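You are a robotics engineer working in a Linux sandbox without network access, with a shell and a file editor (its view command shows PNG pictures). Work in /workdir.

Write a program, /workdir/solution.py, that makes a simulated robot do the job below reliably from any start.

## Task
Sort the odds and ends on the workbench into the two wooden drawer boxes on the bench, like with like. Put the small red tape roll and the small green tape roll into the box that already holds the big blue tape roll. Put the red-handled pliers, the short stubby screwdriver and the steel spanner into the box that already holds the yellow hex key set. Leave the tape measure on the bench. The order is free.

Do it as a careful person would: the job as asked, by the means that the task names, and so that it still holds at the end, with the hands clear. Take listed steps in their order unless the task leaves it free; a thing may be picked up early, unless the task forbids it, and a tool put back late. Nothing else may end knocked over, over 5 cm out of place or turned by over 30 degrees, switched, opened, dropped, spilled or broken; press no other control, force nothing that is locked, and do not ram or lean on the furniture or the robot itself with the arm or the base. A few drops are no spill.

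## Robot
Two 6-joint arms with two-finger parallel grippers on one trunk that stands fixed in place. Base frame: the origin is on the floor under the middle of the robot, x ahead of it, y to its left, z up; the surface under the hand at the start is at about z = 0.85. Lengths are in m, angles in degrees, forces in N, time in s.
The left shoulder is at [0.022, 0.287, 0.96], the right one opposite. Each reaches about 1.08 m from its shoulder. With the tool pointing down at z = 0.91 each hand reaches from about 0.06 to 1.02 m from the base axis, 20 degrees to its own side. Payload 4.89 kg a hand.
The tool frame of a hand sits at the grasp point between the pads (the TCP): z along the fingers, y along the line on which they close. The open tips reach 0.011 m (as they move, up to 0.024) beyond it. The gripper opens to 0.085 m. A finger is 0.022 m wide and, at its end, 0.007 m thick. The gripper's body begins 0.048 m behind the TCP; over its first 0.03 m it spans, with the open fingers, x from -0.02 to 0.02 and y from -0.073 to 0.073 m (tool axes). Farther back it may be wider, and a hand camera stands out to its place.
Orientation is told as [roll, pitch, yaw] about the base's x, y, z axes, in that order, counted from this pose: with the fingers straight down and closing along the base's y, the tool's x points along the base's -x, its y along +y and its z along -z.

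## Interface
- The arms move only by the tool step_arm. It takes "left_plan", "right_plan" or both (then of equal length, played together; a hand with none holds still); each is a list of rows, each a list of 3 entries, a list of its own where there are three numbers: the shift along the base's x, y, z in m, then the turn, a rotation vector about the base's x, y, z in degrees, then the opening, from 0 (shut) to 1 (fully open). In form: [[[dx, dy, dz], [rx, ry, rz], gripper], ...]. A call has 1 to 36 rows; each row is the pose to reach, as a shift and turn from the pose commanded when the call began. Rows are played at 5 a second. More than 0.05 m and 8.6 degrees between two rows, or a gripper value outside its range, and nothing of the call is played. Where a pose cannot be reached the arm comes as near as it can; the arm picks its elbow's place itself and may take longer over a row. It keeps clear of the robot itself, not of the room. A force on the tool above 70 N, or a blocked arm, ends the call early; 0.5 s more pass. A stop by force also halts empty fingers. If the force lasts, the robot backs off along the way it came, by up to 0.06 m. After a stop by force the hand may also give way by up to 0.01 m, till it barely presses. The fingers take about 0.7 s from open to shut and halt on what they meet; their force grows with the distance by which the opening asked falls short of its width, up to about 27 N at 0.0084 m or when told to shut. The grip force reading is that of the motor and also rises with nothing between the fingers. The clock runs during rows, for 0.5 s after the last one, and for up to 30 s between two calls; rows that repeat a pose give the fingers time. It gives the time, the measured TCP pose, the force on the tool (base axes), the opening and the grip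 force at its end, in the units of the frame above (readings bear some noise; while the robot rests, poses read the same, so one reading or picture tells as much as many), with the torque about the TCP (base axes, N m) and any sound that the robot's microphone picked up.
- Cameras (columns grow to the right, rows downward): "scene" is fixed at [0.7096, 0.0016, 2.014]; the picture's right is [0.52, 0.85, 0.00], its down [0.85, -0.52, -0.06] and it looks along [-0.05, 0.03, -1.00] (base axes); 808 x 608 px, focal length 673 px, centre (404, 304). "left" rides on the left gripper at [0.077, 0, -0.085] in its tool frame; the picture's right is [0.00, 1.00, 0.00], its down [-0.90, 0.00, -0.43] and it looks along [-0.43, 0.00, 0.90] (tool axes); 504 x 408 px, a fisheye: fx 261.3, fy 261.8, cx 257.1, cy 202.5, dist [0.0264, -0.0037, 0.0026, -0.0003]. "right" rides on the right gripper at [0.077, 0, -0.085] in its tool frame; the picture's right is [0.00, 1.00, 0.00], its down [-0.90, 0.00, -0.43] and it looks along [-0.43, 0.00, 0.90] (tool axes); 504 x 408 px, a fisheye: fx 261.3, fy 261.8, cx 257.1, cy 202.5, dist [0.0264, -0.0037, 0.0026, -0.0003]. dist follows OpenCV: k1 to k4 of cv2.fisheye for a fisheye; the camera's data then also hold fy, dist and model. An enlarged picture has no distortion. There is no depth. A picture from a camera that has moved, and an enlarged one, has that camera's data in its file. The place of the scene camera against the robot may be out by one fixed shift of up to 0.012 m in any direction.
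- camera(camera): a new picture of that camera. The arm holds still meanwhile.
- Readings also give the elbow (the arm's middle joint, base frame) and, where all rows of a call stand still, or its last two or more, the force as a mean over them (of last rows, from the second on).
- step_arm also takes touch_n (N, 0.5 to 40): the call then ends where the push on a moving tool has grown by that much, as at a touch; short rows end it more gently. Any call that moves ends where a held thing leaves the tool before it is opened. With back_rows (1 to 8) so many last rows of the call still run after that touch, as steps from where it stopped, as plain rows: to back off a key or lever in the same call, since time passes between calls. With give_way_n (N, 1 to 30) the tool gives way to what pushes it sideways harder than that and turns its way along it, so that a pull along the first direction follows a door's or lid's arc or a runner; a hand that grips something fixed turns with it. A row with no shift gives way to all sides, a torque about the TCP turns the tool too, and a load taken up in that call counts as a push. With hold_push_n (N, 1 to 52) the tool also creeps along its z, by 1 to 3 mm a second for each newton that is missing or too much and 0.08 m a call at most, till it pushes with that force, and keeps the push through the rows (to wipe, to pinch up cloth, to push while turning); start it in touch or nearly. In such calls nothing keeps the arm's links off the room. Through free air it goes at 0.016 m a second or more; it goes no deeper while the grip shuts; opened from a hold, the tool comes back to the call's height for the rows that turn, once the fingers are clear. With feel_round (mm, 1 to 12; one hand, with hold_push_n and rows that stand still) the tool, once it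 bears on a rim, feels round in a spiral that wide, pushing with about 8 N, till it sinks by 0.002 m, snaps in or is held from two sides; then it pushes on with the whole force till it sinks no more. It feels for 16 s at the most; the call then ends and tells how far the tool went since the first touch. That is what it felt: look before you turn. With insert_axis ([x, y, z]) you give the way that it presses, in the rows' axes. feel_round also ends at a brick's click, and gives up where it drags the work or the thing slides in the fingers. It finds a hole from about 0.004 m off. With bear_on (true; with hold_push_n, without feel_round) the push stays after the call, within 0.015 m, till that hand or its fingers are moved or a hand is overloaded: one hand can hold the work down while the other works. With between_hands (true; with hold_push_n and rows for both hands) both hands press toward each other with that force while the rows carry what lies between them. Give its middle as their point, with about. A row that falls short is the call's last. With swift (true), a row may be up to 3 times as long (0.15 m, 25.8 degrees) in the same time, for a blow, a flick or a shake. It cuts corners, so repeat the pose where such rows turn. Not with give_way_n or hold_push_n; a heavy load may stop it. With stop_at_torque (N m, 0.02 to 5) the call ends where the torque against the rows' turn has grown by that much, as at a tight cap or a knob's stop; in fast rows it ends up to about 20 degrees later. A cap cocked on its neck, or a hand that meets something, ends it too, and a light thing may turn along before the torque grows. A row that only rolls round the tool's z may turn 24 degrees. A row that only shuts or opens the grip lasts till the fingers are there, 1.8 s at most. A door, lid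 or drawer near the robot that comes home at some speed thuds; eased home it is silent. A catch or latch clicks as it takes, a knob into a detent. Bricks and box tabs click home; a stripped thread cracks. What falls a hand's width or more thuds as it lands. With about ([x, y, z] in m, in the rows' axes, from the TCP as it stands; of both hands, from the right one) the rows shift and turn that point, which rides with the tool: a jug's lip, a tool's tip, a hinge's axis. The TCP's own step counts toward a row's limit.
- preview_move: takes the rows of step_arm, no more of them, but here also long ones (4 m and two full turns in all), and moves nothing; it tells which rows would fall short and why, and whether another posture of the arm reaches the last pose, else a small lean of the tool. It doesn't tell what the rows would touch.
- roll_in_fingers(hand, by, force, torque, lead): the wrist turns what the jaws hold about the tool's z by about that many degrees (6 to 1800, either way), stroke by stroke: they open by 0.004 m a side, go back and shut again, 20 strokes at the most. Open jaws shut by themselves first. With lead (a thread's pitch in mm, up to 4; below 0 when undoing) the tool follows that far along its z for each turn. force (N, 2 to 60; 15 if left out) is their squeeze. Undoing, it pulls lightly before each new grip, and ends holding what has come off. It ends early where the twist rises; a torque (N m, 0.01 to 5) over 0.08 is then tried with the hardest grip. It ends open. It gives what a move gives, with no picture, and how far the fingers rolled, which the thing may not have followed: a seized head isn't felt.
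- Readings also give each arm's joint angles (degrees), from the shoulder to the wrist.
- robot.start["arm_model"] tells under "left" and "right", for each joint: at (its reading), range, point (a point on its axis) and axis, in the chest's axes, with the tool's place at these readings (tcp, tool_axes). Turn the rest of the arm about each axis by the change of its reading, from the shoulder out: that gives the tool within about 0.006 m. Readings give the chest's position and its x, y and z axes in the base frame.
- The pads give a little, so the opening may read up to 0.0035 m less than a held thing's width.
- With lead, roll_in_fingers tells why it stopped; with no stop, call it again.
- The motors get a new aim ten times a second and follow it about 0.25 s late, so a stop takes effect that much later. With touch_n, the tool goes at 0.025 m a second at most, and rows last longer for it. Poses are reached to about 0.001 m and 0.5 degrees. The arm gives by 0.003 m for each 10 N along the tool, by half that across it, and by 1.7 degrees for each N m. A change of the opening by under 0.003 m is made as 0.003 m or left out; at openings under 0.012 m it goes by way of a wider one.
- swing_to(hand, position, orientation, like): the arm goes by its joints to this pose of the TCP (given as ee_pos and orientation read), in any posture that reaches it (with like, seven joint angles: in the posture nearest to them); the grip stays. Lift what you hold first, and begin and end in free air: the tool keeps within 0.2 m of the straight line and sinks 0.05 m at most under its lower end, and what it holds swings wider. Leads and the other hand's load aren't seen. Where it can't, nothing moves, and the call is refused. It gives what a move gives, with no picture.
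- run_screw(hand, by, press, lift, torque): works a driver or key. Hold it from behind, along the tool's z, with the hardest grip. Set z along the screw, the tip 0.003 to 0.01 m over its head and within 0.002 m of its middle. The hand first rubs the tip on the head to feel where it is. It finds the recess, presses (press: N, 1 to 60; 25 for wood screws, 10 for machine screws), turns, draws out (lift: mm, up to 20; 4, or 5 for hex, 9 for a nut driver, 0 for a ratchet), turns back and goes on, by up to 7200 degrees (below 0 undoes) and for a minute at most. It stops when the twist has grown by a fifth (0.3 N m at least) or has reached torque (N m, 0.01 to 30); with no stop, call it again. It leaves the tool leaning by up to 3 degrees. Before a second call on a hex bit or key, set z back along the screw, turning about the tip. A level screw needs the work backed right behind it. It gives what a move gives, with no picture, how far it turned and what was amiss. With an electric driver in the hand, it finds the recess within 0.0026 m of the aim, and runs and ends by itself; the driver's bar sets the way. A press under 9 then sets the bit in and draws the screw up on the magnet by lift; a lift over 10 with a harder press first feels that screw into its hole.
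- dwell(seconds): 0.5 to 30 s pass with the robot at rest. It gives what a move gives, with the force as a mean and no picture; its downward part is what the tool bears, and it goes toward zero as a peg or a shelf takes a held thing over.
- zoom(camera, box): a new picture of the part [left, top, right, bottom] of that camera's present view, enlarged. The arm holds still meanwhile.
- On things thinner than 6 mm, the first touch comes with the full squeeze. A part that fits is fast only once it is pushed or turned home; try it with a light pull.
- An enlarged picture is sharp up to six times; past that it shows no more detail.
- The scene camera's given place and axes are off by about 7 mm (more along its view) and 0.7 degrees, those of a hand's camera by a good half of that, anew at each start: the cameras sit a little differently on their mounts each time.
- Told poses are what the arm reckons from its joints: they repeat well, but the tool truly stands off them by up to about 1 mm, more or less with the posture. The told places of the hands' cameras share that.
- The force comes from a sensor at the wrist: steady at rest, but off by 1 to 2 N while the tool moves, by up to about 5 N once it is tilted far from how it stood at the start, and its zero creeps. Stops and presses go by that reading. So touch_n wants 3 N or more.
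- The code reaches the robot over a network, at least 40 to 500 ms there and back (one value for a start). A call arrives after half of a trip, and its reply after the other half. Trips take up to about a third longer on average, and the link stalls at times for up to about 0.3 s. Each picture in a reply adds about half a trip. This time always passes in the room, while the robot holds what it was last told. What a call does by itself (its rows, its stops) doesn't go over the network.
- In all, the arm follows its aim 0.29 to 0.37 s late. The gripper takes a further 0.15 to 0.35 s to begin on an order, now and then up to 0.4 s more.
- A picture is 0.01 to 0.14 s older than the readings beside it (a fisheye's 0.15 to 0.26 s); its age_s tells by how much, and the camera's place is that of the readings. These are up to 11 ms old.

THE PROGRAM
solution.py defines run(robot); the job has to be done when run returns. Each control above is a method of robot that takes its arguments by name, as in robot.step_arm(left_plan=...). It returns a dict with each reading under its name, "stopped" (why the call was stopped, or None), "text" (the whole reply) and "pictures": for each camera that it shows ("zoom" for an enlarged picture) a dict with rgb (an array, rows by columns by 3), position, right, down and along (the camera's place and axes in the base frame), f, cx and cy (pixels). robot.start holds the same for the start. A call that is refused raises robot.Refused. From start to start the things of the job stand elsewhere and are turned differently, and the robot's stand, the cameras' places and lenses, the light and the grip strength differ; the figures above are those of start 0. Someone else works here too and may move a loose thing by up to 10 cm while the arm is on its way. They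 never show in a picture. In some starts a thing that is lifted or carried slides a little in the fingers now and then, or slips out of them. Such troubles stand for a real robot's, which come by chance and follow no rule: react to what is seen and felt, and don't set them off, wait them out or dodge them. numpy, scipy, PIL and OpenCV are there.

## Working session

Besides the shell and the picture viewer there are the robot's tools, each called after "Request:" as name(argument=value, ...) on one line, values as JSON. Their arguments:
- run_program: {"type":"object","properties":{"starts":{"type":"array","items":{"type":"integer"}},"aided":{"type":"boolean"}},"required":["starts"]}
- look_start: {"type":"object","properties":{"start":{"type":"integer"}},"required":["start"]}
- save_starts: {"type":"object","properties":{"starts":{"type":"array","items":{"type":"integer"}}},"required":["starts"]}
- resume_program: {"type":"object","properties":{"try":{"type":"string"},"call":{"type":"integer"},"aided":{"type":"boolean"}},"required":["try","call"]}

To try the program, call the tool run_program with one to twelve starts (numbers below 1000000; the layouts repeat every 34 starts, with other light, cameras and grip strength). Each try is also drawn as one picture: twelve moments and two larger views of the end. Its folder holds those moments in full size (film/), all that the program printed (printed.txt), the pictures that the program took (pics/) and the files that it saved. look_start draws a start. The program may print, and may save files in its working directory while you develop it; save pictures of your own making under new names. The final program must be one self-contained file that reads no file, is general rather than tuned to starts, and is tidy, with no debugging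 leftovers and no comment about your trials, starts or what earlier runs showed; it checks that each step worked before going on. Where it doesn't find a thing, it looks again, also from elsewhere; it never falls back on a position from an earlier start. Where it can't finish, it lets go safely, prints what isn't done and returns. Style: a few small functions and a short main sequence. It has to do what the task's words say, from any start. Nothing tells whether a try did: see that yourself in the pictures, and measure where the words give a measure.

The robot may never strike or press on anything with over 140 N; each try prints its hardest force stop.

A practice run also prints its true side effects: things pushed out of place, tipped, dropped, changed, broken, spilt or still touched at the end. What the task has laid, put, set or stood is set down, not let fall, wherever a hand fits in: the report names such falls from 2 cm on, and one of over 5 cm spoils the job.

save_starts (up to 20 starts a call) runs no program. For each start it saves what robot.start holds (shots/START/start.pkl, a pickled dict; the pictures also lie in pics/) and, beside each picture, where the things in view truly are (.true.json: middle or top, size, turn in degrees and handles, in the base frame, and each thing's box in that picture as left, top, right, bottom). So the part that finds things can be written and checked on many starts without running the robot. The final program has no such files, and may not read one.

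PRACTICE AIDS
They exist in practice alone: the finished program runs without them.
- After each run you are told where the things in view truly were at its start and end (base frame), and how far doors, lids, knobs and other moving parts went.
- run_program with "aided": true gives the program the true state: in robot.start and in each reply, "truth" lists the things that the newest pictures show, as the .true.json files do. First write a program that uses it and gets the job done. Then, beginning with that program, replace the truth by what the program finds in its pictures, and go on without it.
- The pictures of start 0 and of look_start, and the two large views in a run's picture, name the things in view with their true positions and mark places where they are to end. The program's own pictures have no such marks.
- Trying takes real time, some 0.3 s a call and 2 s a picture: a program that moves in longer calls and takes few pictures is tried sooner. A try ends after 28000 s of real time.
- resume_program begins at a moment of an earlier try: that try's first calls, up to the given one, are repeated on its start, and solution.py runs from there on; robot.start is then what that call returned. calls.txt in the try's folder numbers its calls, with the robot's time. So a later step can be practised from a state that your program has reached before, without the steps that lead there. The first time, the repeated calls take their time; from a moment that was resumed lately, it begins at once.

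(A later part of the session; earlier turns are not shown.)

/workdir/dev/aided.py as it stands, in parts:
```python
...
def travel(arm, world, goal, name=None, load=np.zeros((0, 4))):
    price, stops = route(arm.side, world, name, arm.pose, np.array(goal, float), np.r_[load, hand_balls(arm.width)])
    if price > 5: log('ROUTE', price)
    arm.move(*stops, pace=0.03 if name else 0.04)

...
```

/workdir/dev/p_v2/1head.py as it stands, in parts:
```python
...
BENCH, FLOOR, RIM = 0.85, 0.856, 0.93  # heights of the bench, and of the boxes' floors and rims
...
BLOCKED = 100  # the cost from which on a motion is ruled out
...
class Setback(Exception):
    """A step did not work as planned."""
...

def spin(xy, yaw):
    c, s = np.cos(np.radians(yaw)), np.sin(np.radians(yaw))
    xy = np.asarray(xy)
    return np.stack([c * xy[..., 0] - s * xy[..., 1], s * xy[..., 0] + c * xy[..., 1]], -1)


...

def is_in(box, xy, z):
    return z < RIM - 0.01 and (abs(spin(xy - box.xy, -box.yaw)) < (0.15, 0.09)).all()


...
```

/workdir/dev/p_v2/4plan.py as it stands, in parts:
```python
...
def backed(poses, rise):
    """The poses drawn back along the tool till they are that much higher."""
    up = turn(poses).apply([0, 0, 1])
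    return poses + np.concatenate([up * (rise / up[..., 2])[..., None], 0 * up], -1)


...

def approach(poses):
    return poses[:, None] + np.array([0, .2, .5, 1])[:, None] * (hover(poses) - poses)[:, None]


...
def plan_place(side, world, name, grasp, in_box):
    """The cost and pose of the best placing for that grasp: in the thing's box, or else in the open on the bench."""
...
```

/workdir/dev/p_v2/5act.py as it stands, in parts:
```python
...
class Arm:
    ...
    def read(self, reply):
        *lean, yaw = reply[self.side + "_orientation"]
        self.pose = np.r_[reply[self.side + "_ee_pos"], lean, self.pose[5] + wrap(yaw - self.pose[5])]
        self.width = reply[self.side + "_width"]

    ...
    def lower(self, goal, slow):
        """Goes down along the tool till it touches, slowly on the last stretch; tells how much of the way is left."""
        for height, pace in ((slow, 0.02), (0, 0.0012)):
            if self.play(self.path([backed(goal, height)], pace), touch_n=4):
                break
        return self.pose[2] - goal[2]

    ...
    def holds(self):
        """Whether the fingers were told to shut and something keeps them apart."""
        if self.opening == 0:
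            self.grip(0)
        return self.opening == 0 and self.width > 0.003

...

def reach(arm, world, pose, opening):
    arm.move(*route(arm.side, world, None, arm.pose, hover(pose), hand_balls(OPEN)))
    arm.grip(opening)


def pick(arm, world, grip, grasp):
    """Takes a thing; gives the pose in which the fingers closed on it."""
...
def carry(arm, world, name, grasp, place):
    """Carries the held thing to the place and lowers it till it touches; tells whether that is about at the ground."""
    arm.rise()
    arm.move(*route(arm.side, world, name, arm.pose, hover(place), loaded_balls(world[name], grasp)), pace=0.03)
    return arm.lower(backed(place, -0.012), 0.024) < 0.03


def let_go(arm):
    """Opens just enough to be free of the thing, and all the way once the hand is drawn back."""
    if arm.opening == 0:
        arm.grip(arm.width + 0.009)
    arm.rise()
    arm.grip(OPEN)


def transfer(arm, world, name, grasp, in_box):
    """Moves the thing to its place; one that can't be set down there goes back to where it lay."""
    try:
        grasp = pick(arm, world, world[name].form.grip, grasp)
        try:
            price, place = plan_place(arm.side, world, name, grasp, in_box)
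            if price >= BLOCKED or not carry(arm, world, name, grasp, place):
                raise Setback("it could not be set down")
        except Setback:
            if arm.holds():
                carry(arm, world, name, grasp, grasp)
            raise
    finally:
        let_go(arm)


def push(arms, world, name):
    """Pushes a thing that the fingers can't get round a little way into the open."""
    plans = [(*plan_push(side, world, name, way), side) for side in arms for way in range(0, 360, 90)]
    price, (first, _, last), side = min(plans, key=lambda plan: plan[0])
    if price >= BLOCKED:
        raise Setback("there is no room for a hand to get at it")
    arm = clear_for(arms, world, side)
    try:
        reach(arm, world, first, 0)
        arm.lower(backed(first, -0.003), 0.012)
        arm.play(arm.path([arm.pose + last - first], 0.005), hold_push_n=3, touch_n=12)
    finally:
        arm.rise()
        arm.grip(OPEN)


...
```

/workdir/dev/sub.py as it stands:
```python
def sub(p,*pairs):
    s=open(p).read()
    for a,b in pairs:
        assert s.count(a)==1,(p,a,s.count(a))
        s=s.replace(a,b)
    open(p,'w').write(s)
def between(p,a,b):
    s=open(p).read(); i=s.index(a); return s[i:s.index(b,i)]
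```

Request:
run_program(starts=[76,77,78,79,80,81,82,83], aided=true)

```text
start 76: the program ran to its end; ended at 1074 s after 419 calls; force stops 0; side effects: none; picture: runs/018_start76/film.png
truly, at the start (base frame, m): insulating tape middle [0.62, -0.036, 0.859], turned 132.0 degrees; drawer box middle [0.781, 0.344, 0.89], turned -90.0 degrees; insulating tape middle [0.779, -0.085, 0.859], turned 152.0 degrees; pliers middle [0.557, -0.202, 0.858], turned -76.0 degrees; drawer box middle [0.783, 0.128, 0.89], turned -89.0 degrees; stubby screwdriver middle [0.668, -0.162, 0.866], turned 52.0 degrees; spanner middle [0.799, -0.227, 0.854], turned -50.0 degrees; tape measure middle [0.69, -0.34, 0.883], turned -90.0 degrees; hex key set middle [0.883, 0.128, 0.87], turned -90.0 degrees
truly, at the end (base frame, m): insulating tape middle [0.727, 0.302, 0.886], turned -176.0 degrees; drawer box middle [0.781, 0.344, 0.89], turned -90.0 degrees; insulating tape middle [0.725, 0.383, 0.865], turned -81.0 degrees; pliers middle [0.757, 0.126, 0.864], turned 3.0 degrees; drawer box middle [0.783, 0.128, 0.89], turned -89.0 degrees; stubby screwdriver middle [0.717, 0.078, 0.872], turned -2.0 degrees; spanner middle [0.753, 0.184, 0.86], turned 1.0 degrees; drawer front middle [0.423, 0.594, 0.955], turned -90.0 degrees; drawer front middle [0.403, 0.602, 0.955], turned -90.0 degrees; drawer front middle [0.526, 0.592, 0.942], turned -90.0 degrees; drawer front middle [0.584, 0.592, 0.958], turned -90.0 degrees; cabinet door middle [0.713, 0.59, 1.035], turned -90.0 degrees
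screwdriver: stopped in row 8 (left hand): the held thing left the tool; the commanded pose is now the measured one
[]

start 77: the program ran to its end; ended at 1138 s after 465 calls; force stops 0; side effects: none; picture: runs/018_start77/film.png
truly, at the start (base frame, m): insulating tape middle [0.645, -0.088, 0.859], turned 19.0 degrees; drawer box middle [0.831, 0.294, 0.89], turned -90.0 degrees; insulating tape middle [0.824, -0.105, 0.859], turned 146.0 degrees; pliers middle [0.613, -0.381, 0.858], turned 61.0 degrees; drawer box middle [0.833, 0.078, 0.89], turned -89.0 degrees; stubby screwdriver middle [0.741, -0.289, 0.866], turned 21.0 degrees; spanner middle [0.855, -0.253, 0.854], turned 78.0 degrees; tape measure middle [0.74, -0.39, 0.883], turned -90.0 degrees; drawer front middle [0.473, 0.544, 0.955], turned -90.0 degrees; drawer front middle [0.576, 0.542, 0.942], turned -90.0 degrees; drawer front middle [0.634, 0.542, 0.958], turned -90.0 degrees; drawer front middle [0.453, 0.552, 0.955], turned -90.0 degrees; cabinet door middle [0.763, 0.54, 1.035], turned -90.0 degrees
truly, at the end (base frame, m): insulating tape middle [0.78, 0.259, 0.865], turned -42.0 degrees; drawer box middle [0.831, 0.294, 0.89], turned -90.0 degrees; insulating tape middle [0.784, 0.334, 0.865], turned -174.0 degrees; pliers middle [0.805, 0.073, 0.864], turned 2.0 degrees; drawer box middle [0.833, 0.078, 0.89], turned -89.0 degrees; stubby screwdriver middle [0.754, 0.019, 0.872], turned -3.0 degrees; spanner middle [0.807, 0.142, 0.86], turned 4.0 degrees; drawer front middle [0.473, 0.544, 0.955], turned -90.0 degrees; drawer front middle [0.453, 0.552, 0.955], turned -90.0 degrees; drawer front middle [0.576, 0.542, 0.942], turned -90.0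 degrees; drawer front middle [0.634, 0.542, 0.958], turned -90.0 degrees
[]

start 78: the program ran to its end; ended at 1306 s after 508 calls; force stops 0; side effects: none; picture: runs/018_start78/film.png
truly, at the start (base frame, m): insulating tape middle [0.572, 0.086, 0.859], turned 93.0 degrees; drawer box middle [0.781, 0.294, 0.89], turned -90.0 degrees; insulating tape middle [0.756, -0.184, 0.859], turned -106.0 degrees; pliers middle [0.589, -0.521, 0.858], turned 18.0 degrees; drawer box middle [0.783, 0.078, 0.89], turned -89.0 degrees; stubby screwdriver middle [0.556, -0.39, 0.866], turned -35.0 degrees; spanner middle [0.744, -0.382, 0.854], turned 96.0 degrees; tape measure middle [0.69, -0.39, 0.883], turned -90.0 degrees
truly, at the end (base frame, m): insulating tape middle [0.73, 0.258, 0.865], turned 22.0 degrees; drawer box middle [0.781, 0.294, 0.89], turned -90.0 degrees; insulating tape middle [0.729, 0.334, 0.865], turned 46.0 degrees; pliers middle [0.753, 0.088, 0.864], turned 2.0 degrees; drawer box middle [0.783, 0.078, 0.89], turned -89.0 degrees; stubby screwdriver middle [0.708, 0.025, 0.872], turned -2.0 degrees; spanner middle [0.754, 0.132, 0.86], turned -176.0 degrees; drawer front middle [0.423, 0.544, 0.955], turned -90.0 degrees; drawer front middle [0.403, 0.552, 0.955], turned -90.0 degrees; drawer front middle [0.526, 0.542, 0.942], turned -90.0 degrees; drawer front middle [0.584, 0.542, 0.958], turned -90.0 degrees; cabinet door middle [0.713, 0.54, 1.035], turned -90.0 degrees; cabinet door middle [0.732, 0.546, 1.036], turned -90.0 degrees
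truly, parts that move: fixings drawer slides from 0 (shut) to 360 (open) mm: 0 at the start, 0 to 0 on the way, 0 at the end
pliers: stopped in row 11 (right hand): the held thing left the tool; the commanded pose is now the measured one
pliers: stopped in row 6 (right hand): the held thing left the tool; the commanded pose is now the measured one
[]

start 79: the program ran to its end; ended at 1842 s after 763 calls; force stops 0; side effects: none; picture: runs/018_start79/film.png
truly, at the start (base frame, m): insulating tape middle [0.547, 0.054, 0.859], turned 138.0 degrees; drawer box middle [0.781, 0.344, 0.89], turned -90.0 degrees; insulating tape middle [0.704, -0.067, 0.859], turned -142.0 degrees; pliers middle [0.599, -0.406, 0.858], turned 78.0 degrees; drawer box middle [0.783, 0.128, 0.89], turned -89.0 degrees; stubby screwdriver middle [0.567, -0.156, 0.866], turned 98.0 degrees; spanner middle [0.797, -0.349, 0.854], turned -107.0 degrees; tape measure middle [0.69, -0.34, 0.883], turned -90.0 degrees
truly, at the end (base frame, m): insulating tape middle [0.731, 0.308, 0.865], turned -3.0 degrees; drawer box middle [0.781, 0.344, 0.89], turned -90.0 degrees; insulating tape middle [0.727, 0.385, 0.865], turned 168.0 degrees; pliers middle [0.756, 0.125, 0.864], turned 11.0 degrees; drawer box middle [0.783, 0.128, 0.89], turned -89.0 degrees; stubby screwdriver middle [0.785, 0.07, 0.872], turned -175.0 degrees; spanner middle [0.737, 0.179, 0.86], turned -176.0 degrees; drawer front middle [0.423, 0.594, 0.955], turned -90.0 degrees; drawer front middle [0.403, 0.602, 0.955], turned -90.0 degrees; drawer front middle [0.527, 0.592, 0.942], turned -90.0 degrees; drawer front middle [0.584, 0.592, 0.958], turned -90.0 degrees; cabinet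 door middle [0.713, 0.59, 1.035], turned -90.0 degrees
red tape: stopped in row 6 (left hand): the held thing left the tool; the commanded pose is now the measured one
red tape: it could not be set down
screwdriver: stopped in row 6 (left hand): the held thing left the tool; the commanded pose is now the measured one
spanner: stopped in row 10 (right hand): the held thing left the tool; the commanded pose is now the measured one
[]

start 80: the program ran to its end; ended at 1075 s after 507 calls; force stops 0; side effects: none; picture: runs/018_start80/film.png
truly, at the start (base frame, m): insulating tape middle [0.545, 0.155, 0.859], turned 115.0 degrees; drawer box middle [0.781, 0.344, 0.89], turned -90.0 degrees; insulating tape middle [0.938, -0.052, 0.859], turned 60.0 degrees; pliers middle [0.558, -0.379, 0.858], turned 138.0 degrees; drawer box middle [0.783, 0.128, 0.89], turned -89.0 degrees; stubby screwdriver middle [0.584, -0.216, 0.866], turned -127.0 degrees; spanner middle [0.761, -0.245, 0.854], turned -78.0 degrees; tape measure middle [0.69, -0.34, 0.883], turned -90.0 degrees
truly, at the end (base frame, m): insulating tape middle [0.729, 0.31, 0.884], turned 42.0 degrees; drawer box middle [0.781, 0.344, 0.89], turned -90.0 degrees; insulating tape middle [0.728, 0.302, 0.865], turned 47.0 degrees; pliers middle [0.739, 0.137, 0.864], turned -176.0 degrees; drawer box middle [0.783, 0.128, 0.89], turned -89.0 degrees; stubby screwdriver middle [0.791, 0.074, 0.872], turned -176.0 degrees; spanner middle [0.752, 0.184, 0.86], turned 2.0 degrees; drawer front middle [0.423, 0.594, 0.955], turned -90.0 degrees; drawer front middle [0.403, 0.602, 0.955], turned -90.0 degrees; drawer front middle [0.526, 0.592, 0.942], turned -90.0 degrees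; drawer front middle [0.584, 0.592, 0.958], turned -90.0 degrees; cabinet door middle [0.713, 0.59, 1.035], turned -90.0 degrees
['green tape']

start 81: the program ran to its end; ended at 834 s after 371 calls; force stops 0; side effects: none; picture: runs/018_start81/film.png
truly, at the start (base frame, m): insulating tape middle [0.451, 0.028, 0.859], turned -77.0 degrees; drawer box middle [0.731, 0.244, 0.89], turned -90.0 degrees; insulating tape middle [0.83, -0.17, 0.859], turned 134.0 degrees; pliers middle [0.522, -0.481, 0.858], turned -36.0 degrees; drawer box middle [0.733, 0.028, 0.89], turned -89.0 degrees; stubby screwdriver middle [0.669, -0.321, 0.866], turned -140.0 degrees; spanner middle [0.75, -0.28, 0.854], turned -90.0 degrees; tape measure middle [0.64, -0.44, 0.883], turned -90.0 degrees
truly, at the end (base frame, m): insulating tape middle [0.681, 0.198, 0.865], turned 109.0 degrees; drawer box middle [0.731, 0.244, 0.89], turned -90.0 degrees; insulating tape middle [0.659, 0.298, 0.887], turned -33.0 degrees; pliers middle [0.698, 0.016, 0.864], turned 0.0 degrees; drawer box middle [0.733, 0.028, 0.89], turned -89.0 degrees; stubby screwdriver middle [0.737, -0.028, 0.873], turned -174.0 degrees; spanner middle [0.708, 0.079, 0.86], turned -178.0 degrees; drawer front middle [0.373, 0.494, 0.955], turned -90.0 degrees; drawer front middle [0.353, 0.502, 0.955], turned -90.0 degrees; drawer front middle [0.477, 0.492, 0.942], turned -90.0 degrees; drawer front middle [0.534, 0.492, 0.958], turned -90.0 degrees; cabinet door middle [0.663, 0.49, 1.035], turned -90.0 degrees; cabinet door middle [0.682, 0.496, 1.036], turned -90.0 degrees; tape measure middle [0.64, -0.44, 0.883], turned -90.0 degrees; cabinet door middle [0.765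, 0.492, 1.035], turned -90.0 degrees
[]

start 82: the program ran to its end; ended at 1058 s after 423 calls; force stops 0; side effects: none; picture: runs/018_start82/film.png
truly, at the start (base frame, m): insulating tape middle [0.474, 0.015, 0.859], turned -44.0 degrees; drawer box middle [0.731, 0.344, 0.89], turned -90.0 degrees; insulating tape middle [0.897, -0.077, 0.859], turned -66.0 degrees; pliers middle [0.49, -0.355, 0.858], turned 172.0 degrees; drawer box middle [0.733, 0.128, 0.89], turned -89.0 degrees; stubby screwdriver middle [0.609, -0.174, 0.866], turned -9.0 degrees; spanner middle [0.756, -0.148, 0.854], turned 81.0 degrees; tape measure middle [0.64, -0.34, 0.883], turned -90.0 degrees
truly, at the end (base frame, m): insulating tape middle [0.684, 0.307, 0.865], turned -106.0 degrees; drawer box middle [0.731, 0.344, 0.89], turned -90.0 degrees; insulating tape middle [0.681, 0.384, 0.865], turned 25.0 degrees; pliers middle [0.692, 0.137, 0.864], turned -180.0 degrees; drawer box middle [0.733, 0.128, 0.89], turned -89.0 degrees; stubby screwdriver middle [0.66, 0.074, 0.872], turned -1.0 degrees; spanner middle [0.687, 0.187, 0.86], turned -3.0 degrees; drawer front middle [0.373, 0.594, 0.955], turned -90.0 degrees; drawer front middle [0.353, 0.602, 0.955], turned -90.0 degrees; drawer front middle [0.477, 0.592, 0.942], turned -90.0 degrees; drawer front middle [0.534, 0.592, 0.958], turned -90.0 degrees; cabinet door middle [0.663, 0.59, 1.035], turned -90.0 degrees; cabinet door middle [0.682, 0.596, 1.036], turned -90.0 degrees; tape measure middle [0.64, -0.34, 0.883], turned -90.0 degrees
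[]

start 83: the program ran to its end; ended at 1127 s after 467 calls; force stops 0; side effects: none; picture: runs/018_start83/film.png
truly, at the start (base frame, m): insulating tape middle [0.569, -0.102, 0.859], turned 116.0 degrees; drawer box middle [0.781, 0.294, 0.89], turned -90.0 degrees; insulating tape middle [0.691, -0.074, 0.859], turned -91.0 degrees; pliers middle [0.55, -0.368, 0.858], turned 6.0 degrees; drawer box middle [0.783, 0.078, 0.89], turned -89.0 degrees; stubby screwdriver middle [0.616, -0.212, 0.866], turned 91.0 degrees; spanner middle [0.771, -0.244, 0.854], turned -75.0 degrees; tape measure middle [0.69, -0.39, 0.883], turned -90.0 degrees
truly, at the end (base frame, m): insulating tape middle [0.73, 0.259, 0.865], turned 136.0 degrees; drawer box middle [0.781, 0.294, 0.89], turned -90.0 degrees; insulating tape middle [0.711, 0.339, 0.865], turned 173.0 degrees; pliers middle [0.753, 0.074, 0.864], turned 1.0 degrees; drawer box middle [0.783, 0.078, 0.89], turned -89.0 degrees; stubby screwdriver middle [0.795, 0.036, 0.872], turned -175.0 degrees; spanner middle [0.741, 0.132, 0.86], turned 178.0 degrees; drawer front middle [0.423, 0.544, 0.955], turned -90.0 degrees; drawer front middle [0.403, 0.552, 0.955], turned -90.0 degrees; drawer front middle [0.526, 0.542, 0.942], turned -90.0 degrees; drawer front middle [0.584, 0.542, 0.958], turned -90.0 degrees; cabinet door middle [0.713, 0.54, 1.035], turned -90.0 degrees; cabinet door middle [0.732, 0.546, 1.036], turned -90.0 degrees
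[]
```

```bash
cd /workdir/runs && grep -E "TRUE insu|found (red|green)|=====|plan|lower to|DROPPED|SURVEY" 018_start80/log.txt | cut -c1-150 | head -60
```

```text
SURVEY 0 call 0
   found red tape [ 0.544  0.155  0.85   0.    19.   ] [0.76, 0.66]
   found green tape [ 0.937 -0.053  0.85   0.    19.   ] [0.47, 0.49]
===== screwdriver
   plan ('left', array([ 0.5986, -0.198 ,  0.8779,  0.0051,  0.    , 52.125 ]), True) cpu 12.4
   lower to [ 0.5986 -0.198   0.8779  0.0051  0.     52.125 ] early -0.0004
===== green tape
   plan ('left', array([   0.9276,   -0.053 ,    0.8734,    0.0036,   34.    , -180.    ]), True) cpu 7.5
   lower to [   0.9276   -0.053     0.8734    0.0036   34.     -180.    ] early 0.0001
DROPPED green tape [  0.7167   0.019    0.9951   0.4     33.8    -90.1   ]
===== red tape
   plan ('left', array([   0.5423,    0.1519,    0.8726,   -0.0005,   15.    , -119.1895]), True) cpu 11.3
   lower to [   0.5423    0.1519    0.8726   -0.0005   15.     -119.1895] early 0.0005
DROPPED red tape [  0.709    0.0235   0.9949  -0.2     15.1    -90.2   ]
   TRUE insulating tape [0.709, 0.027, 0.958] 143.0 tilt 0 [0.949, 0.968] [0.062, 0.062, 0.019]
   TRUE insulating tape [0.717, 0.029, 0.939] 149.0 tilt 0 [0.93, 0.949] [0.062, 0.062, 0.019]
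SURVEY 1 call 70
   found red tape None [0.21]
   found green tape None [0.04]
   found red tape None [0.27, 0.17, 0.43]
   found green tape None [0.09, 0.07, 0.09]
   found red tape None [0.21]
   found green tape None [0.05]
   found red tape [ 0.71   0.026  0.93   0.    19.   ] [0.27, 0.19, 0.43, 0.35]
   found green tape None [0.02, 0.05, 0.1]
===== red tape
   plan ('left', array([ 0.7135,  0.0262,  0.9526, -0.0005, 15.    ,  3.055 ]), True) cpu 12.3
   lower to [ 0.7135  0.0262  0.9526 -0.0005 15.      3.055 ] early 0.0004
   lower to [  0.7278   0.3085   0.8686  -0.9999  12.1143 -98.0945] early 0.0122
   TRUE insulating tape [0.729, 0.31, 0.884] 42.0 tilt 0 [0.875, 0.894] [0.062, 0.062, 0.019]
   TRUE insulating tape [0.728, 0.302, 0.865] 47.0 tilt 0 [0.856, 0.875] [0.062, 0.062, 0.019]
SURVEY 2 call 159
   found red tape [ 0.738  0.314  0.856  0.    19.   ] [0.49, 0.45]
   found green tape None [0.03]
   found green tape None [0.05, 0.04, 0.04]
   found red tape [ 0.739  0.315  0.856  0.    19.   ] [0.47, 0.43]
   found green tape None [0.03]
   found green tape None [0.05, 0.04, 0.03]
===== screwdriver
   plan ('left', array([ 0.5549, -0.2448,  0.8779,  0.0007,  0.    , 53.625 ]), True) cpu 12.4
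   lower to [ 0.5549 -0.2448  0.8779  0.0007  0.     53.625 ] early 0.0001
   lower to [  0.8146   0.0828   0.8757 -25.6696   3.8088   0.6493] early 0.0114
   TRUE insulating tape [0.729, 0.31, 0.884] 42.0 tilt 0 [0.875, 0.894] [0.062, 0.062, 0.019]
   TRUE insulating tape [0.728, 0.302, 0.865] 47.0 tilt 0 [0.856, 0.875] [0.062, 0.062, 0.019]
SURVEY 3 call 249
   found red tape [ 0.738  0.314  0.856  0.    19.   ] [0.5, 0.45]
   found green tape None [0.03]
   found green tape None [0.05, 0.04, 0.03]
   found red tape [ 0.739  0.314  0.856  0.    19.   ] [0.46, 0.42]
   found green tape None [0.03]
   found green tape None [0.04, 0.04, 0.03]
===== spanner
   plan ('right', array([  0.759 ,  -0.2416,   0.871 ,  -0.0008,   0.    , -77.5862]), True) cpu 13.5
   lower to [  0.759   -0.2416   0.871   -0.0008   0.     -77.5862] early 0.0025
   lower to [ 0.7477  0.1763  0.872  22.     -0.4842  1.7088] early 0.0104
   TRUE insulating tape [0.729, 0.31, 0.884] 42.0 tilt 0 [0.875, 0.894] [0.062, 0.062, 0.019]
   TRUE insulating tape [0.728, 0.302, 0.865] 47.0 tilt 0 [0.856, 0.875] [0.062, 0.062, 0.019]
SURVEY 4 call 340
   found red tape [ 0.738  0.315  0.856  0.    19.   ] [0.49, 0.46]
   found green tape None [0.03]
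```

```bash
cd /workdir/runs && grep -E "TRUE insu|found (red|green)|=====|plan|lower to|DROPPED|SURVEY|touch" 018_start79/log.txt | cut -c1-170 | sed -n 22,90p
```

```text
  #68 t=192.4 l n=9 touch at [0.5461, 0.0506, 0.8726] [0.2, 14.8, -121.8] w 0.076 F [-0.3, -0.5, 1.1] 
   lower to [   0.5461    0.051     0.8726    0.0109   15.     -121.9371] early 0.0
DROPPED red tape [  0.7341   0.0295   0.9949   0.2     14.7    -90.2   ]
   TRUE insulating tape [0.734, 0.03, 0.939] 165.0 tilt 0 [0.93, 0.949] [0.062, 0.062, 0.019]
   TRUE insulating tape [0.74, 0.231, 0.939] -109.0 tilt 0 [0.93, 0.949] [0.062, 0.062, 0.019]
SURVEY 1 call 76
   found red tape None [0.21]
   found green tape None [0.07]
   found red tape [ 0.734  0.031  0.93   0.    19.   ] [0.26, 0.18, 0.69, 0.63]
   found green tape [ 0.741  0.232  0.93   0.    19.   ] [0.16, 0.07, 0.7, 0.63]
===== red tape
   plan ('left', array([ 0.7397,  0.034 ,  0.9533, -0.0002, 25.    , 27.8531]), True) cpu 13.3
  #116 t=303.4 l n=3 touch at [0.7428, 0.0363, 0.9616] [0.3, 25.2, 28.3] w 0.076 F [-0.2, 0.1, 0.0] 
  #117 t=306.1 l n=9 touch at [0.7397, 0.0342, 0.9539] [-0.1, 24.9, 27.6] w 0.076 F [-0.5, 0.8, 0.3] 
   lower to [ 0.7397  0.034   0.9533 -0.0002 25.     27.8531] early 0.0006
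   TRUE insulating tape [0.754, 0.101, 0.865] -160.0 tilt 180 [0.856, 0.875] [0.062, 0.062, 0.019]
   TRUE insulating tape [0.74, 0.231, 0.939] -109.0 tilt 0 [0.93, 0.949] [0.062, 0.062, 0.019]
SURVEY 2 call 124
   found red tape [ 0.754  0.101  0.856  0.    19.   ] [0.63, 0.64]
   found green tape None [0.06]
   found green tape [ 0.74   0.232  0.93   0.    19.   ] [0.15, 0.07, 0.71, 0.64]
===== red tape
   plan ('left', array([ 0.756 ,  0.1039,  0.8786,  0.0097, 15.    , 54.8173]), True) cpu 9.8
  #164 t=408.6 l n=7 touch at [0.7573, 0.1051, 0.8877] [0.0, 14.9, 54.9] w 0.076 F [-0.5, 0.4, 0.2] 
  #165 t=411.2 l n=9 touch at [0.7561, 0.1046, 0.8788] [0.0, 14.9, 54.9] w 0.076 F [0.1, 0.1, 0.2] 
   lower to [ 0.756   0.1039  0.8786  0.0097 15.     54.8173] early 0.0002
  #170 t=427.2 l n=7 touch at [0.7393, 0.2874, 0.9684] [-4.3, 10.7, -96.7] w 0.0616 F [0.0, 0.3, 1.9] stopped in row 3 (left hand): the force on the tool changed by as mu
   lower to [  0.7341   0.3066   0.8685  -4.2362  10.6634 -96.8172] early 0.0999
  #175 t=443.7 l n=7 touch at [0.7578, 0.1069, 0.8898] [-0.2, 15.0, 54.7] w 0.0616 F [-0.2, 0.6, -0.1] 
  #176 t=447.1 l n=22 touch at [0.7558, 0.104, 0.8788] [-0.2, 15.0, 54.7] w 0.0616 F [0.1, 0.1, 0.5] stopped in row 13 (left hand): the force on the tool changed by as mu
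   lower to [ 0.7543  0.1016  0.8661  0.     15.     54.9   ] early 0.0127
   TRUE insulating tape [0.754, 0.101, 0.865] -161.0 tilt 180 [0.856, 0.875] [0.062, 0.062, 0.019]
   TRUE insulating tape [0.741, 0.229, 0.939] -109.0 tilt 0 [0.93, 0.949] [0.062, 0.062, 0.019]
SURVEY 3 call 181
   found red tape [ 0.754  0.101  0.856  0.    19.   ] [0.63, 0.62]
   found green tape None [0.06]
   found green tape [ 0.741  0.229  0.93   0.    19.   ] [0.15, 0.07, 0.73, 0.64]
===== green tape
   plan ('left', array([ 0.7474,  0.2292,  0.9533, -0.0011, 25.    ,  1.455 ]), True) cpu 12.0
  #221 t=549.1 l n=3 touch at [0.7509, 0.2298, 0.9619] [-0.1, 25.0, 1.7] w 0.0764 F [-0.7, 0.0, 0.2] 
  #222 t=551.7 l n=9 touch at [0.7481, 0.2289, 0.9536] [0.2, 24.9, 1.4] w 0.0764 F [-0.6, -0.2, 0.5] 
   lower to [ 0.7474  0.2292  0.9533 -0.0011 25.      1.455 ] early 0.0003
  #226 t=566.4 l n=7 touch at [0.7288, 0.3691, 0.8926] [2.8, 30.1, -80.3] w 0.0612 F [-1.1, -1.2, 1.7] 
  #227 t=570.3 l n=25 touch at [0.7277, 0.3771, 0.8808] [2.6, 30.0, -80.5] w 0.0612 F [-0.5, -2.0, 2.2] stopped in row 16 (left hand): the force on the tool changed by as
   lower to [  0.7273   0.3835   0.869    2.5904  30.0518 -80.4947] early 0.0118
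   TRUE insulating tape [0.754, 0.101, 0.865] -161.0 tilt 180 [0.856, 0.875] [0.062, 0.062, 0.019]
   TRUE insulating tape [0.727, 0.385, 0.865] 168.0 tilt 0 [0.856, 0.875] [0.062, 0.062, 0.019]
SURVEY 4 call 232
   found red tape [ 0.753  0.101  0.856  0.    19.   ] [0.65, 0.64]
   found green tape [ 0.726  0.386  0.856  0.    19.   ] [0.51, 0.56]
===== screwdriver
   plan ('left', array([  0.5701,  -0.18  ,   0.8779,   0.0033,   0.    , -82.875 ]), True) cpu 13.5
  #272 t=675.3 l n=7 touch at [0.5701, -0.1801, 0.8873] [-0.3, 0.1, -82.7] w 0.0488 F [0.0, 0.2, 0.7] 
  #273 t=677.9 l n=9 touch at [0.5698, -0.1802, 0.8783] [0.1, -0.2, -83.2] w 0.0488 F [0.4, -0.3, 0.8] 
   lower to [  0.5701  -0.18     0.8779   0.0033   0.     -82.875 ] early 0.0004
   TRUE insulating tape [0.754, 0.101, 0.865] -161.0 tilt 180 [0.856, 0.875] [0.062, 0.062, 0.019]
   TRUE insulating tape [0.727, 0.385, 0.865] 168.0 tilt 0 [0.856, 0.875] [0.062, 0.062, 0.019]
SURVEY 5 call 281
   found red tape [ 0.753  0.101  0.856  0.    19.   ] [0.63, 0.62]
   found green tape [ 0.727  0.385  0.856  0.    19.   ] [0.49, 0.55]
===== screwdriver
   plan ('left', array([  0.5915,  -0.1656,   0.8779,  -0.0009,   0.    , -43.5   ]), True) cpu 13.4
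  #321 t=787.6 l n=7 touch at [0.5909, -0.1649, 0.8869] [0.0, 0.1, -43.4] w 0.0488 F [0.4, -0.5, 0.7] 
  #322 t=790.2 l n=9 touch at [0.5919, -0.1658, 0.8778] [0.0, 0.1, -43.4] w 0.0488 F [0.3, -0.2, 0.9] 
   lower to [  0.5915  -0.1656   0.8779  -0.0009   0.     -43.5   ] early -0.0001
  #326 t=805.0 l n=7 touch at [0.8222, 0.0957, 0.9002] [-25.6, 8.1, 0.9] w 0.0355 F [0.0, 0.9, -0.3] 
  #327 t=809.0 l n=24 touch at [0.8212, 0.0887, 0.8878] [-25.6, 8.1, 0.9] w 0.0355 F [-0.5, 0.9, 0.9] stopped in row 16 (left hand): the force on the tool changed by as m
   lower to [  0.8194   0.0837   0.876  -25.6916   8.0558   0.7787] early 0.0118
   TRUE insulating tape [0.753, 0.101, 0.865] -161.0 tilt 180 [0.856, 0.875] [0.062, 0.062, 0.019]
```

```bash
cd /workdir/dev && python - <<'E'
from sub import *
sub('p/5act.py',
(between('p/5act.py','def transfer(','def push('),
'''def put_back(arm, world, name, grasp):
    """Sets the held thing down where it lay or, if the way there is barred, under the hand."""
    try:
        carry(arm, world, name, grasp, grasp)
    except Setback:
        arm.lower(backed(arm.pose, BENCH - arm.pose[2]), 0.04)


def deliver(arm, world, name, grasp, in_box):
    """Sets the held thing down in its place, or else puts it back."""
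    try:
        price, place = plan_place(arm.side, world, name, grasp, in_box)
        if price >= BLOCKED or not carry(arm, world, name, grasp, place):
            raise Setback("it could not be set down")
    except Setback:
        if arm.holds():
            put_back(arm, world, name, grasp)
        raise


def transfer(arm, world, name, grasp, in_box):
    try:
        closed_at = pick(arm, world, world[name].form.grip, grasp)
        deliver(arm, world, name, closed_at, in_box)
    finally:
        let_go(arm)


'''),
('''def reach(arm, world, pose, opening):
''','''def reach(arm, world, pose, opening):
    """Brings the empty hand over the pose and sets its opening."""
'''))
sub('p/1head.py',
('''def spin(xy, yaw):
''','''def spin(xy, yaw):
    """The points, turned about the vertical."""
'''),
('''def is_in(box, xy, z):
''','''def is_in(box, xy, z):
    """Whether a thing that rests there lies within the box's walls and under its rim."""
'''))
sub('p/4plan.py',
('''def approach(poses):
''','''def approach(poses):
    """For each pose, a few poses on the way up from it to the height of travel."""
'''))
E
./build.sh; cp final.py ../solution.py; wc -l final.py; awk 'length>120' final.py; python - <<'E'
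import ast,re
s=open('/workdir/dev/final.py').read(); t=ast.parse(s)
names=[n.name for n in ast.walk(t) if isinstance(n,(ast.FunctionDef,ast.ClassDef))]+[x.id for n in t.body if isinstance(n,ast.Assign) for tg in n.targets for x in ast.walk(tg) if isinstance(x,ast.Name)]
print([n for n in names if len(re.findall(r'\b'+n+r'\b',s))<2])
print(sorted([(n.end_lineno-n.lineno+1,n.name) for n in t.body if isinstance(n,ast.FunctionDef)])[-8:])
E
```

```text
840 final.py
[]
[(14, 'calibrate'), (14, 'push'), (14, 'sort_things'), (18, 'find'), (19, 'plan_pick'), (21, 'match'), (22, 'plan_place'), (23, 'plan_push')]
```

Request:
run_program(starts=[84,85,86,87])

```text
start 84: the program ran to its end; ended at 905 s after 345 calls; force stops 0; side effects: none; picture: runs/019_start84/film.png
truly, at the start (base frame, m): insulating tape middle [0.715, -0.206, 0.859], turned -129.0 degrees; drawer box middle [0.781, 0.344, 0.89], turned -90.0 degrees; insulating tape middle [0.707, -0.055, 0.859], turned 143.0 degrees; pliers middle [0.618, -0.438, 0.858], turned 92.0 degrees; drawer box middle [0.783, 0.128, 0.89], turned -89.0 degrees; stubby screwdriver middle [0.785, -0.389, 0.866], turned 169.0 degrees; spanner middle [0.792, -0.233, 0.854], turned 93.0 degrees; tape measure middle [0.69, -0.34, 0.883], turned -90.0 degrees
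truly, at the end (base frame, m): insulating tape middle [0.739, 0.304, 0.865], turned 79.0 degrees; drawer box middle [0.781, 0.344, 0.89], turned -90.0 degrees; insulating tape middle [0.727, 0.379, 0.865], turned 173.0 degrees; pliers middle [0.74, 0.136, 0.864], turned 180.0 degrees; drawer box middle [0.783, 0.128, 0.89], turned -89.0 degrees; stubby screwdriver middle [0.717, 0.074, 0.872], turned -16.0 degrees; spanner middle [0.739, 0.181, 0.86], turned -177.0 degrees; drawer front middle [0.423, 0.594, 0.955], turned -90.0 degrees; drawer front middle [0.403, 0.602, 0.955], turned -90.0 degrees; drawer front middle [0.526, 0.592, 0.942], turned -90.0 degrees; drawer front middle [0.584, 0.592, 0.958], turned -90.0 degrees; cabinet door middle [0.713, 0.59, 1.035], turned -90.0 degrees
truly, parts that move: fixings drawer slides from 0 (shut) to 360 (open) mm: 0 at the start, 0 to 0 on the way, 0 at the end
screwdriver: the fingers did not close on it

start 85: the program ran to its end; ended at 823 s after 341 calls; force stops 0; side effects: none; picture: runs/019_start85/film.png
truly, at the start (base frame, m): insulating tape middle [0.617, -0.068, 0.859], turned -98.0 degrees; drawer box middle [0.831, 0.294, 0.89], turned -90.0 degrees; insulating tape middle [0.834, -0.214, 0.859], turned -179.0 degrees; pliers middle [0.615, -0.426, 0.858], turned 99.0 degrees; drawer box middle [0.833, 0.078, 0.89], turned -89.0 degrees; stubby screwdriver middle [0.721, -0.204, 0.866], turned -179.0 degrees; spanner middle [0.856, -0.357, 0.854], turned 120.0 degrees; tape measure middle [0.74, -0.39, 0.883], turned -90.0 degrees
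truly, at the end (base frame, m): insulating tape middle [0.777, 0.257, 0.865], turned -114.0 degrees; drawer box middle [0.831, 0.294, 0.89], turned -90.0 degrees; insulating tape middle [0.78, 0.332, 0.865], turned 0.0 degrees; pliers middle [0.792, 0.092, 0.864], turned -177.0 degrees; drawer box middle [0.833, 0.078, 0.89], turned -89.0 degrees; stubby screwdriver middle [0.84, 0.032, 0.872], turned -177.0 degrees; spanner middle [0.792, 0.13, 0.86], turned -178.0 degrees; drawer front middle [0.473, 0.544, 0.955], turned -90.0 degrees; drawer front middle [0.453, 0.552, 0.955], turned -90.0 degrees; drawer front middle [0.577, 0.542, 0.942], turned -90.0 degrees; drawer front middle [0.634, 0.542, 0.958], turned -90.0 degrees
green tape: stopped in row 11 (left hand): the held thing left the tool; the commanded pose is now the measured one

start 86: the program ran to its end; ended at 796 s after 344 calls; force stops 0; side effects: none; picture: runs/019_start86/film.png
truly, at the start (base frame, m): insulating tape middle [0.506, 0.094, 0.859], turned 1.0 degrees; drawer box middle [0.781, 0.294, 0.89], turned -90.0 degrees; insulating tape middle [0.528, 0.0, 0.859], turned -94.0 degrees; pliers middle [0.554, -0.447, 0.858], turned 178.0 degrees; drawer box middle [0.783, 0.078, 0.89], turned -89.0 degrees; stubby screwdriver middle [0.807, -0.278, 0.866], turned 68.0 degrees; spanner middle [0.602, -0.249, 0.854], turned -78.0 degrees; tape measure middle [0.69, -0.39, 0.883], turned -90.0 degrees
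truly, at the end (base frame, m): insulating tape middle [0.726, 0.256, 0.865], turned -99.0 degrees; drawer box middle [0.781, 0.294, 0.89], turned -90.0 degrees; insulating tape middle [0.732, 0.334, 0.865], turned 168.0 degrees; pliers middle [0.742, 0.087, 0.864], turned -177.0 degrees; drawer box middle [0.783, 0.078, 0.89], turned -89.0 degrees; stubby screwdriver middle [0.707, 0.027, 0.872], turned -4.0 degrees; spanner middle [0.752, 0.133, 0.86], turned 3.0 degrees; drawer front middle [0.423, 0.544, 0.955], turned -90.0 degrees; drawer front middle [0.403, 0.552, 0.955], turned -90.0 degrees; drawer front middle [0.527, 0.542, 0.942], turned -90.0 degrees; drawer front middle [0.584, 0.542, 0.958], turned -90.0 degrees; cabinet door middle [0.713, 0.54, 1.035], turned -90.0 degrees; cabinet door middle [0.732, 0.546, 1.036], turned -90.0 degrees
green tape: the fingers did not close on it

start 87: the program ran to its end; ended at 697 s after 295 calls; force stops 0; side effects: none; picture: runs/019_start87/film.png
truly, at the start (base frame, m): insulating tape middle [0.521, 0.021, 0.859], turned 0.0 degrees; drawer box middle [0.731, 0.344, 0.89], turned -90.0 degrees; insulating tape middle [0.471, -0.076, 0.859], turned 49.0 degrees; pliers middle [0.507, -0.325, 0.858], turned 93.0 degrees; drawer box middle [0.733, 0.128, 0.89], turned -89.0 degrees; stubby screwdriver middle [0.579, -0.237, 0.866], turned 89.0 degrees; spanner middle [0.732, -0.259, 0.854], turned -92.0 degrees; tape measure middle [0.64, -0.34, 0.883], turned -90.0 degrees
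truly, at the end (base frame, m): insulating tape middle [0.679, 0.309, 0.865], turned 31.0 degrees; drawer box middle [0.731, 0.344, 0.89], turned -90.0 degrees; insulating tape middle [0.678, 0.384, 0.865], turned -63.0 degrees; pliers middle [0.697, 0.132, 0.864], turned -179.0 degrees; drawer box middle [0.733, 0.128, 0.89], turned -89.0 degrees; stubby screwdriver middle [0.657, 0.074, 0.872], turned -3.0 degrees; spanner middle [0.69, 0.18, 0.86], turned -178.0 degrees; drawer front middle [0.373, 0.594, 0.955], turned -90.0 degrees; drawer front middle [0.353, 0.602, 0.955], turned -90.0 degrees; drawer front middle [0.477, 0.592, 0.942], turned -90.0 degrees; drawer front middle [0.534, 0.592, 0.958], turned -90.0 degrees; cabinet door middle [0.663, 0.59, 1.035], turned -90.0 degrees; cabinet door middle [0.682, 0.596, 1.036], turned -90.0 degrees; tape measure middle [0.64, -0.34, 0.883], turned -90.0 degrees
```

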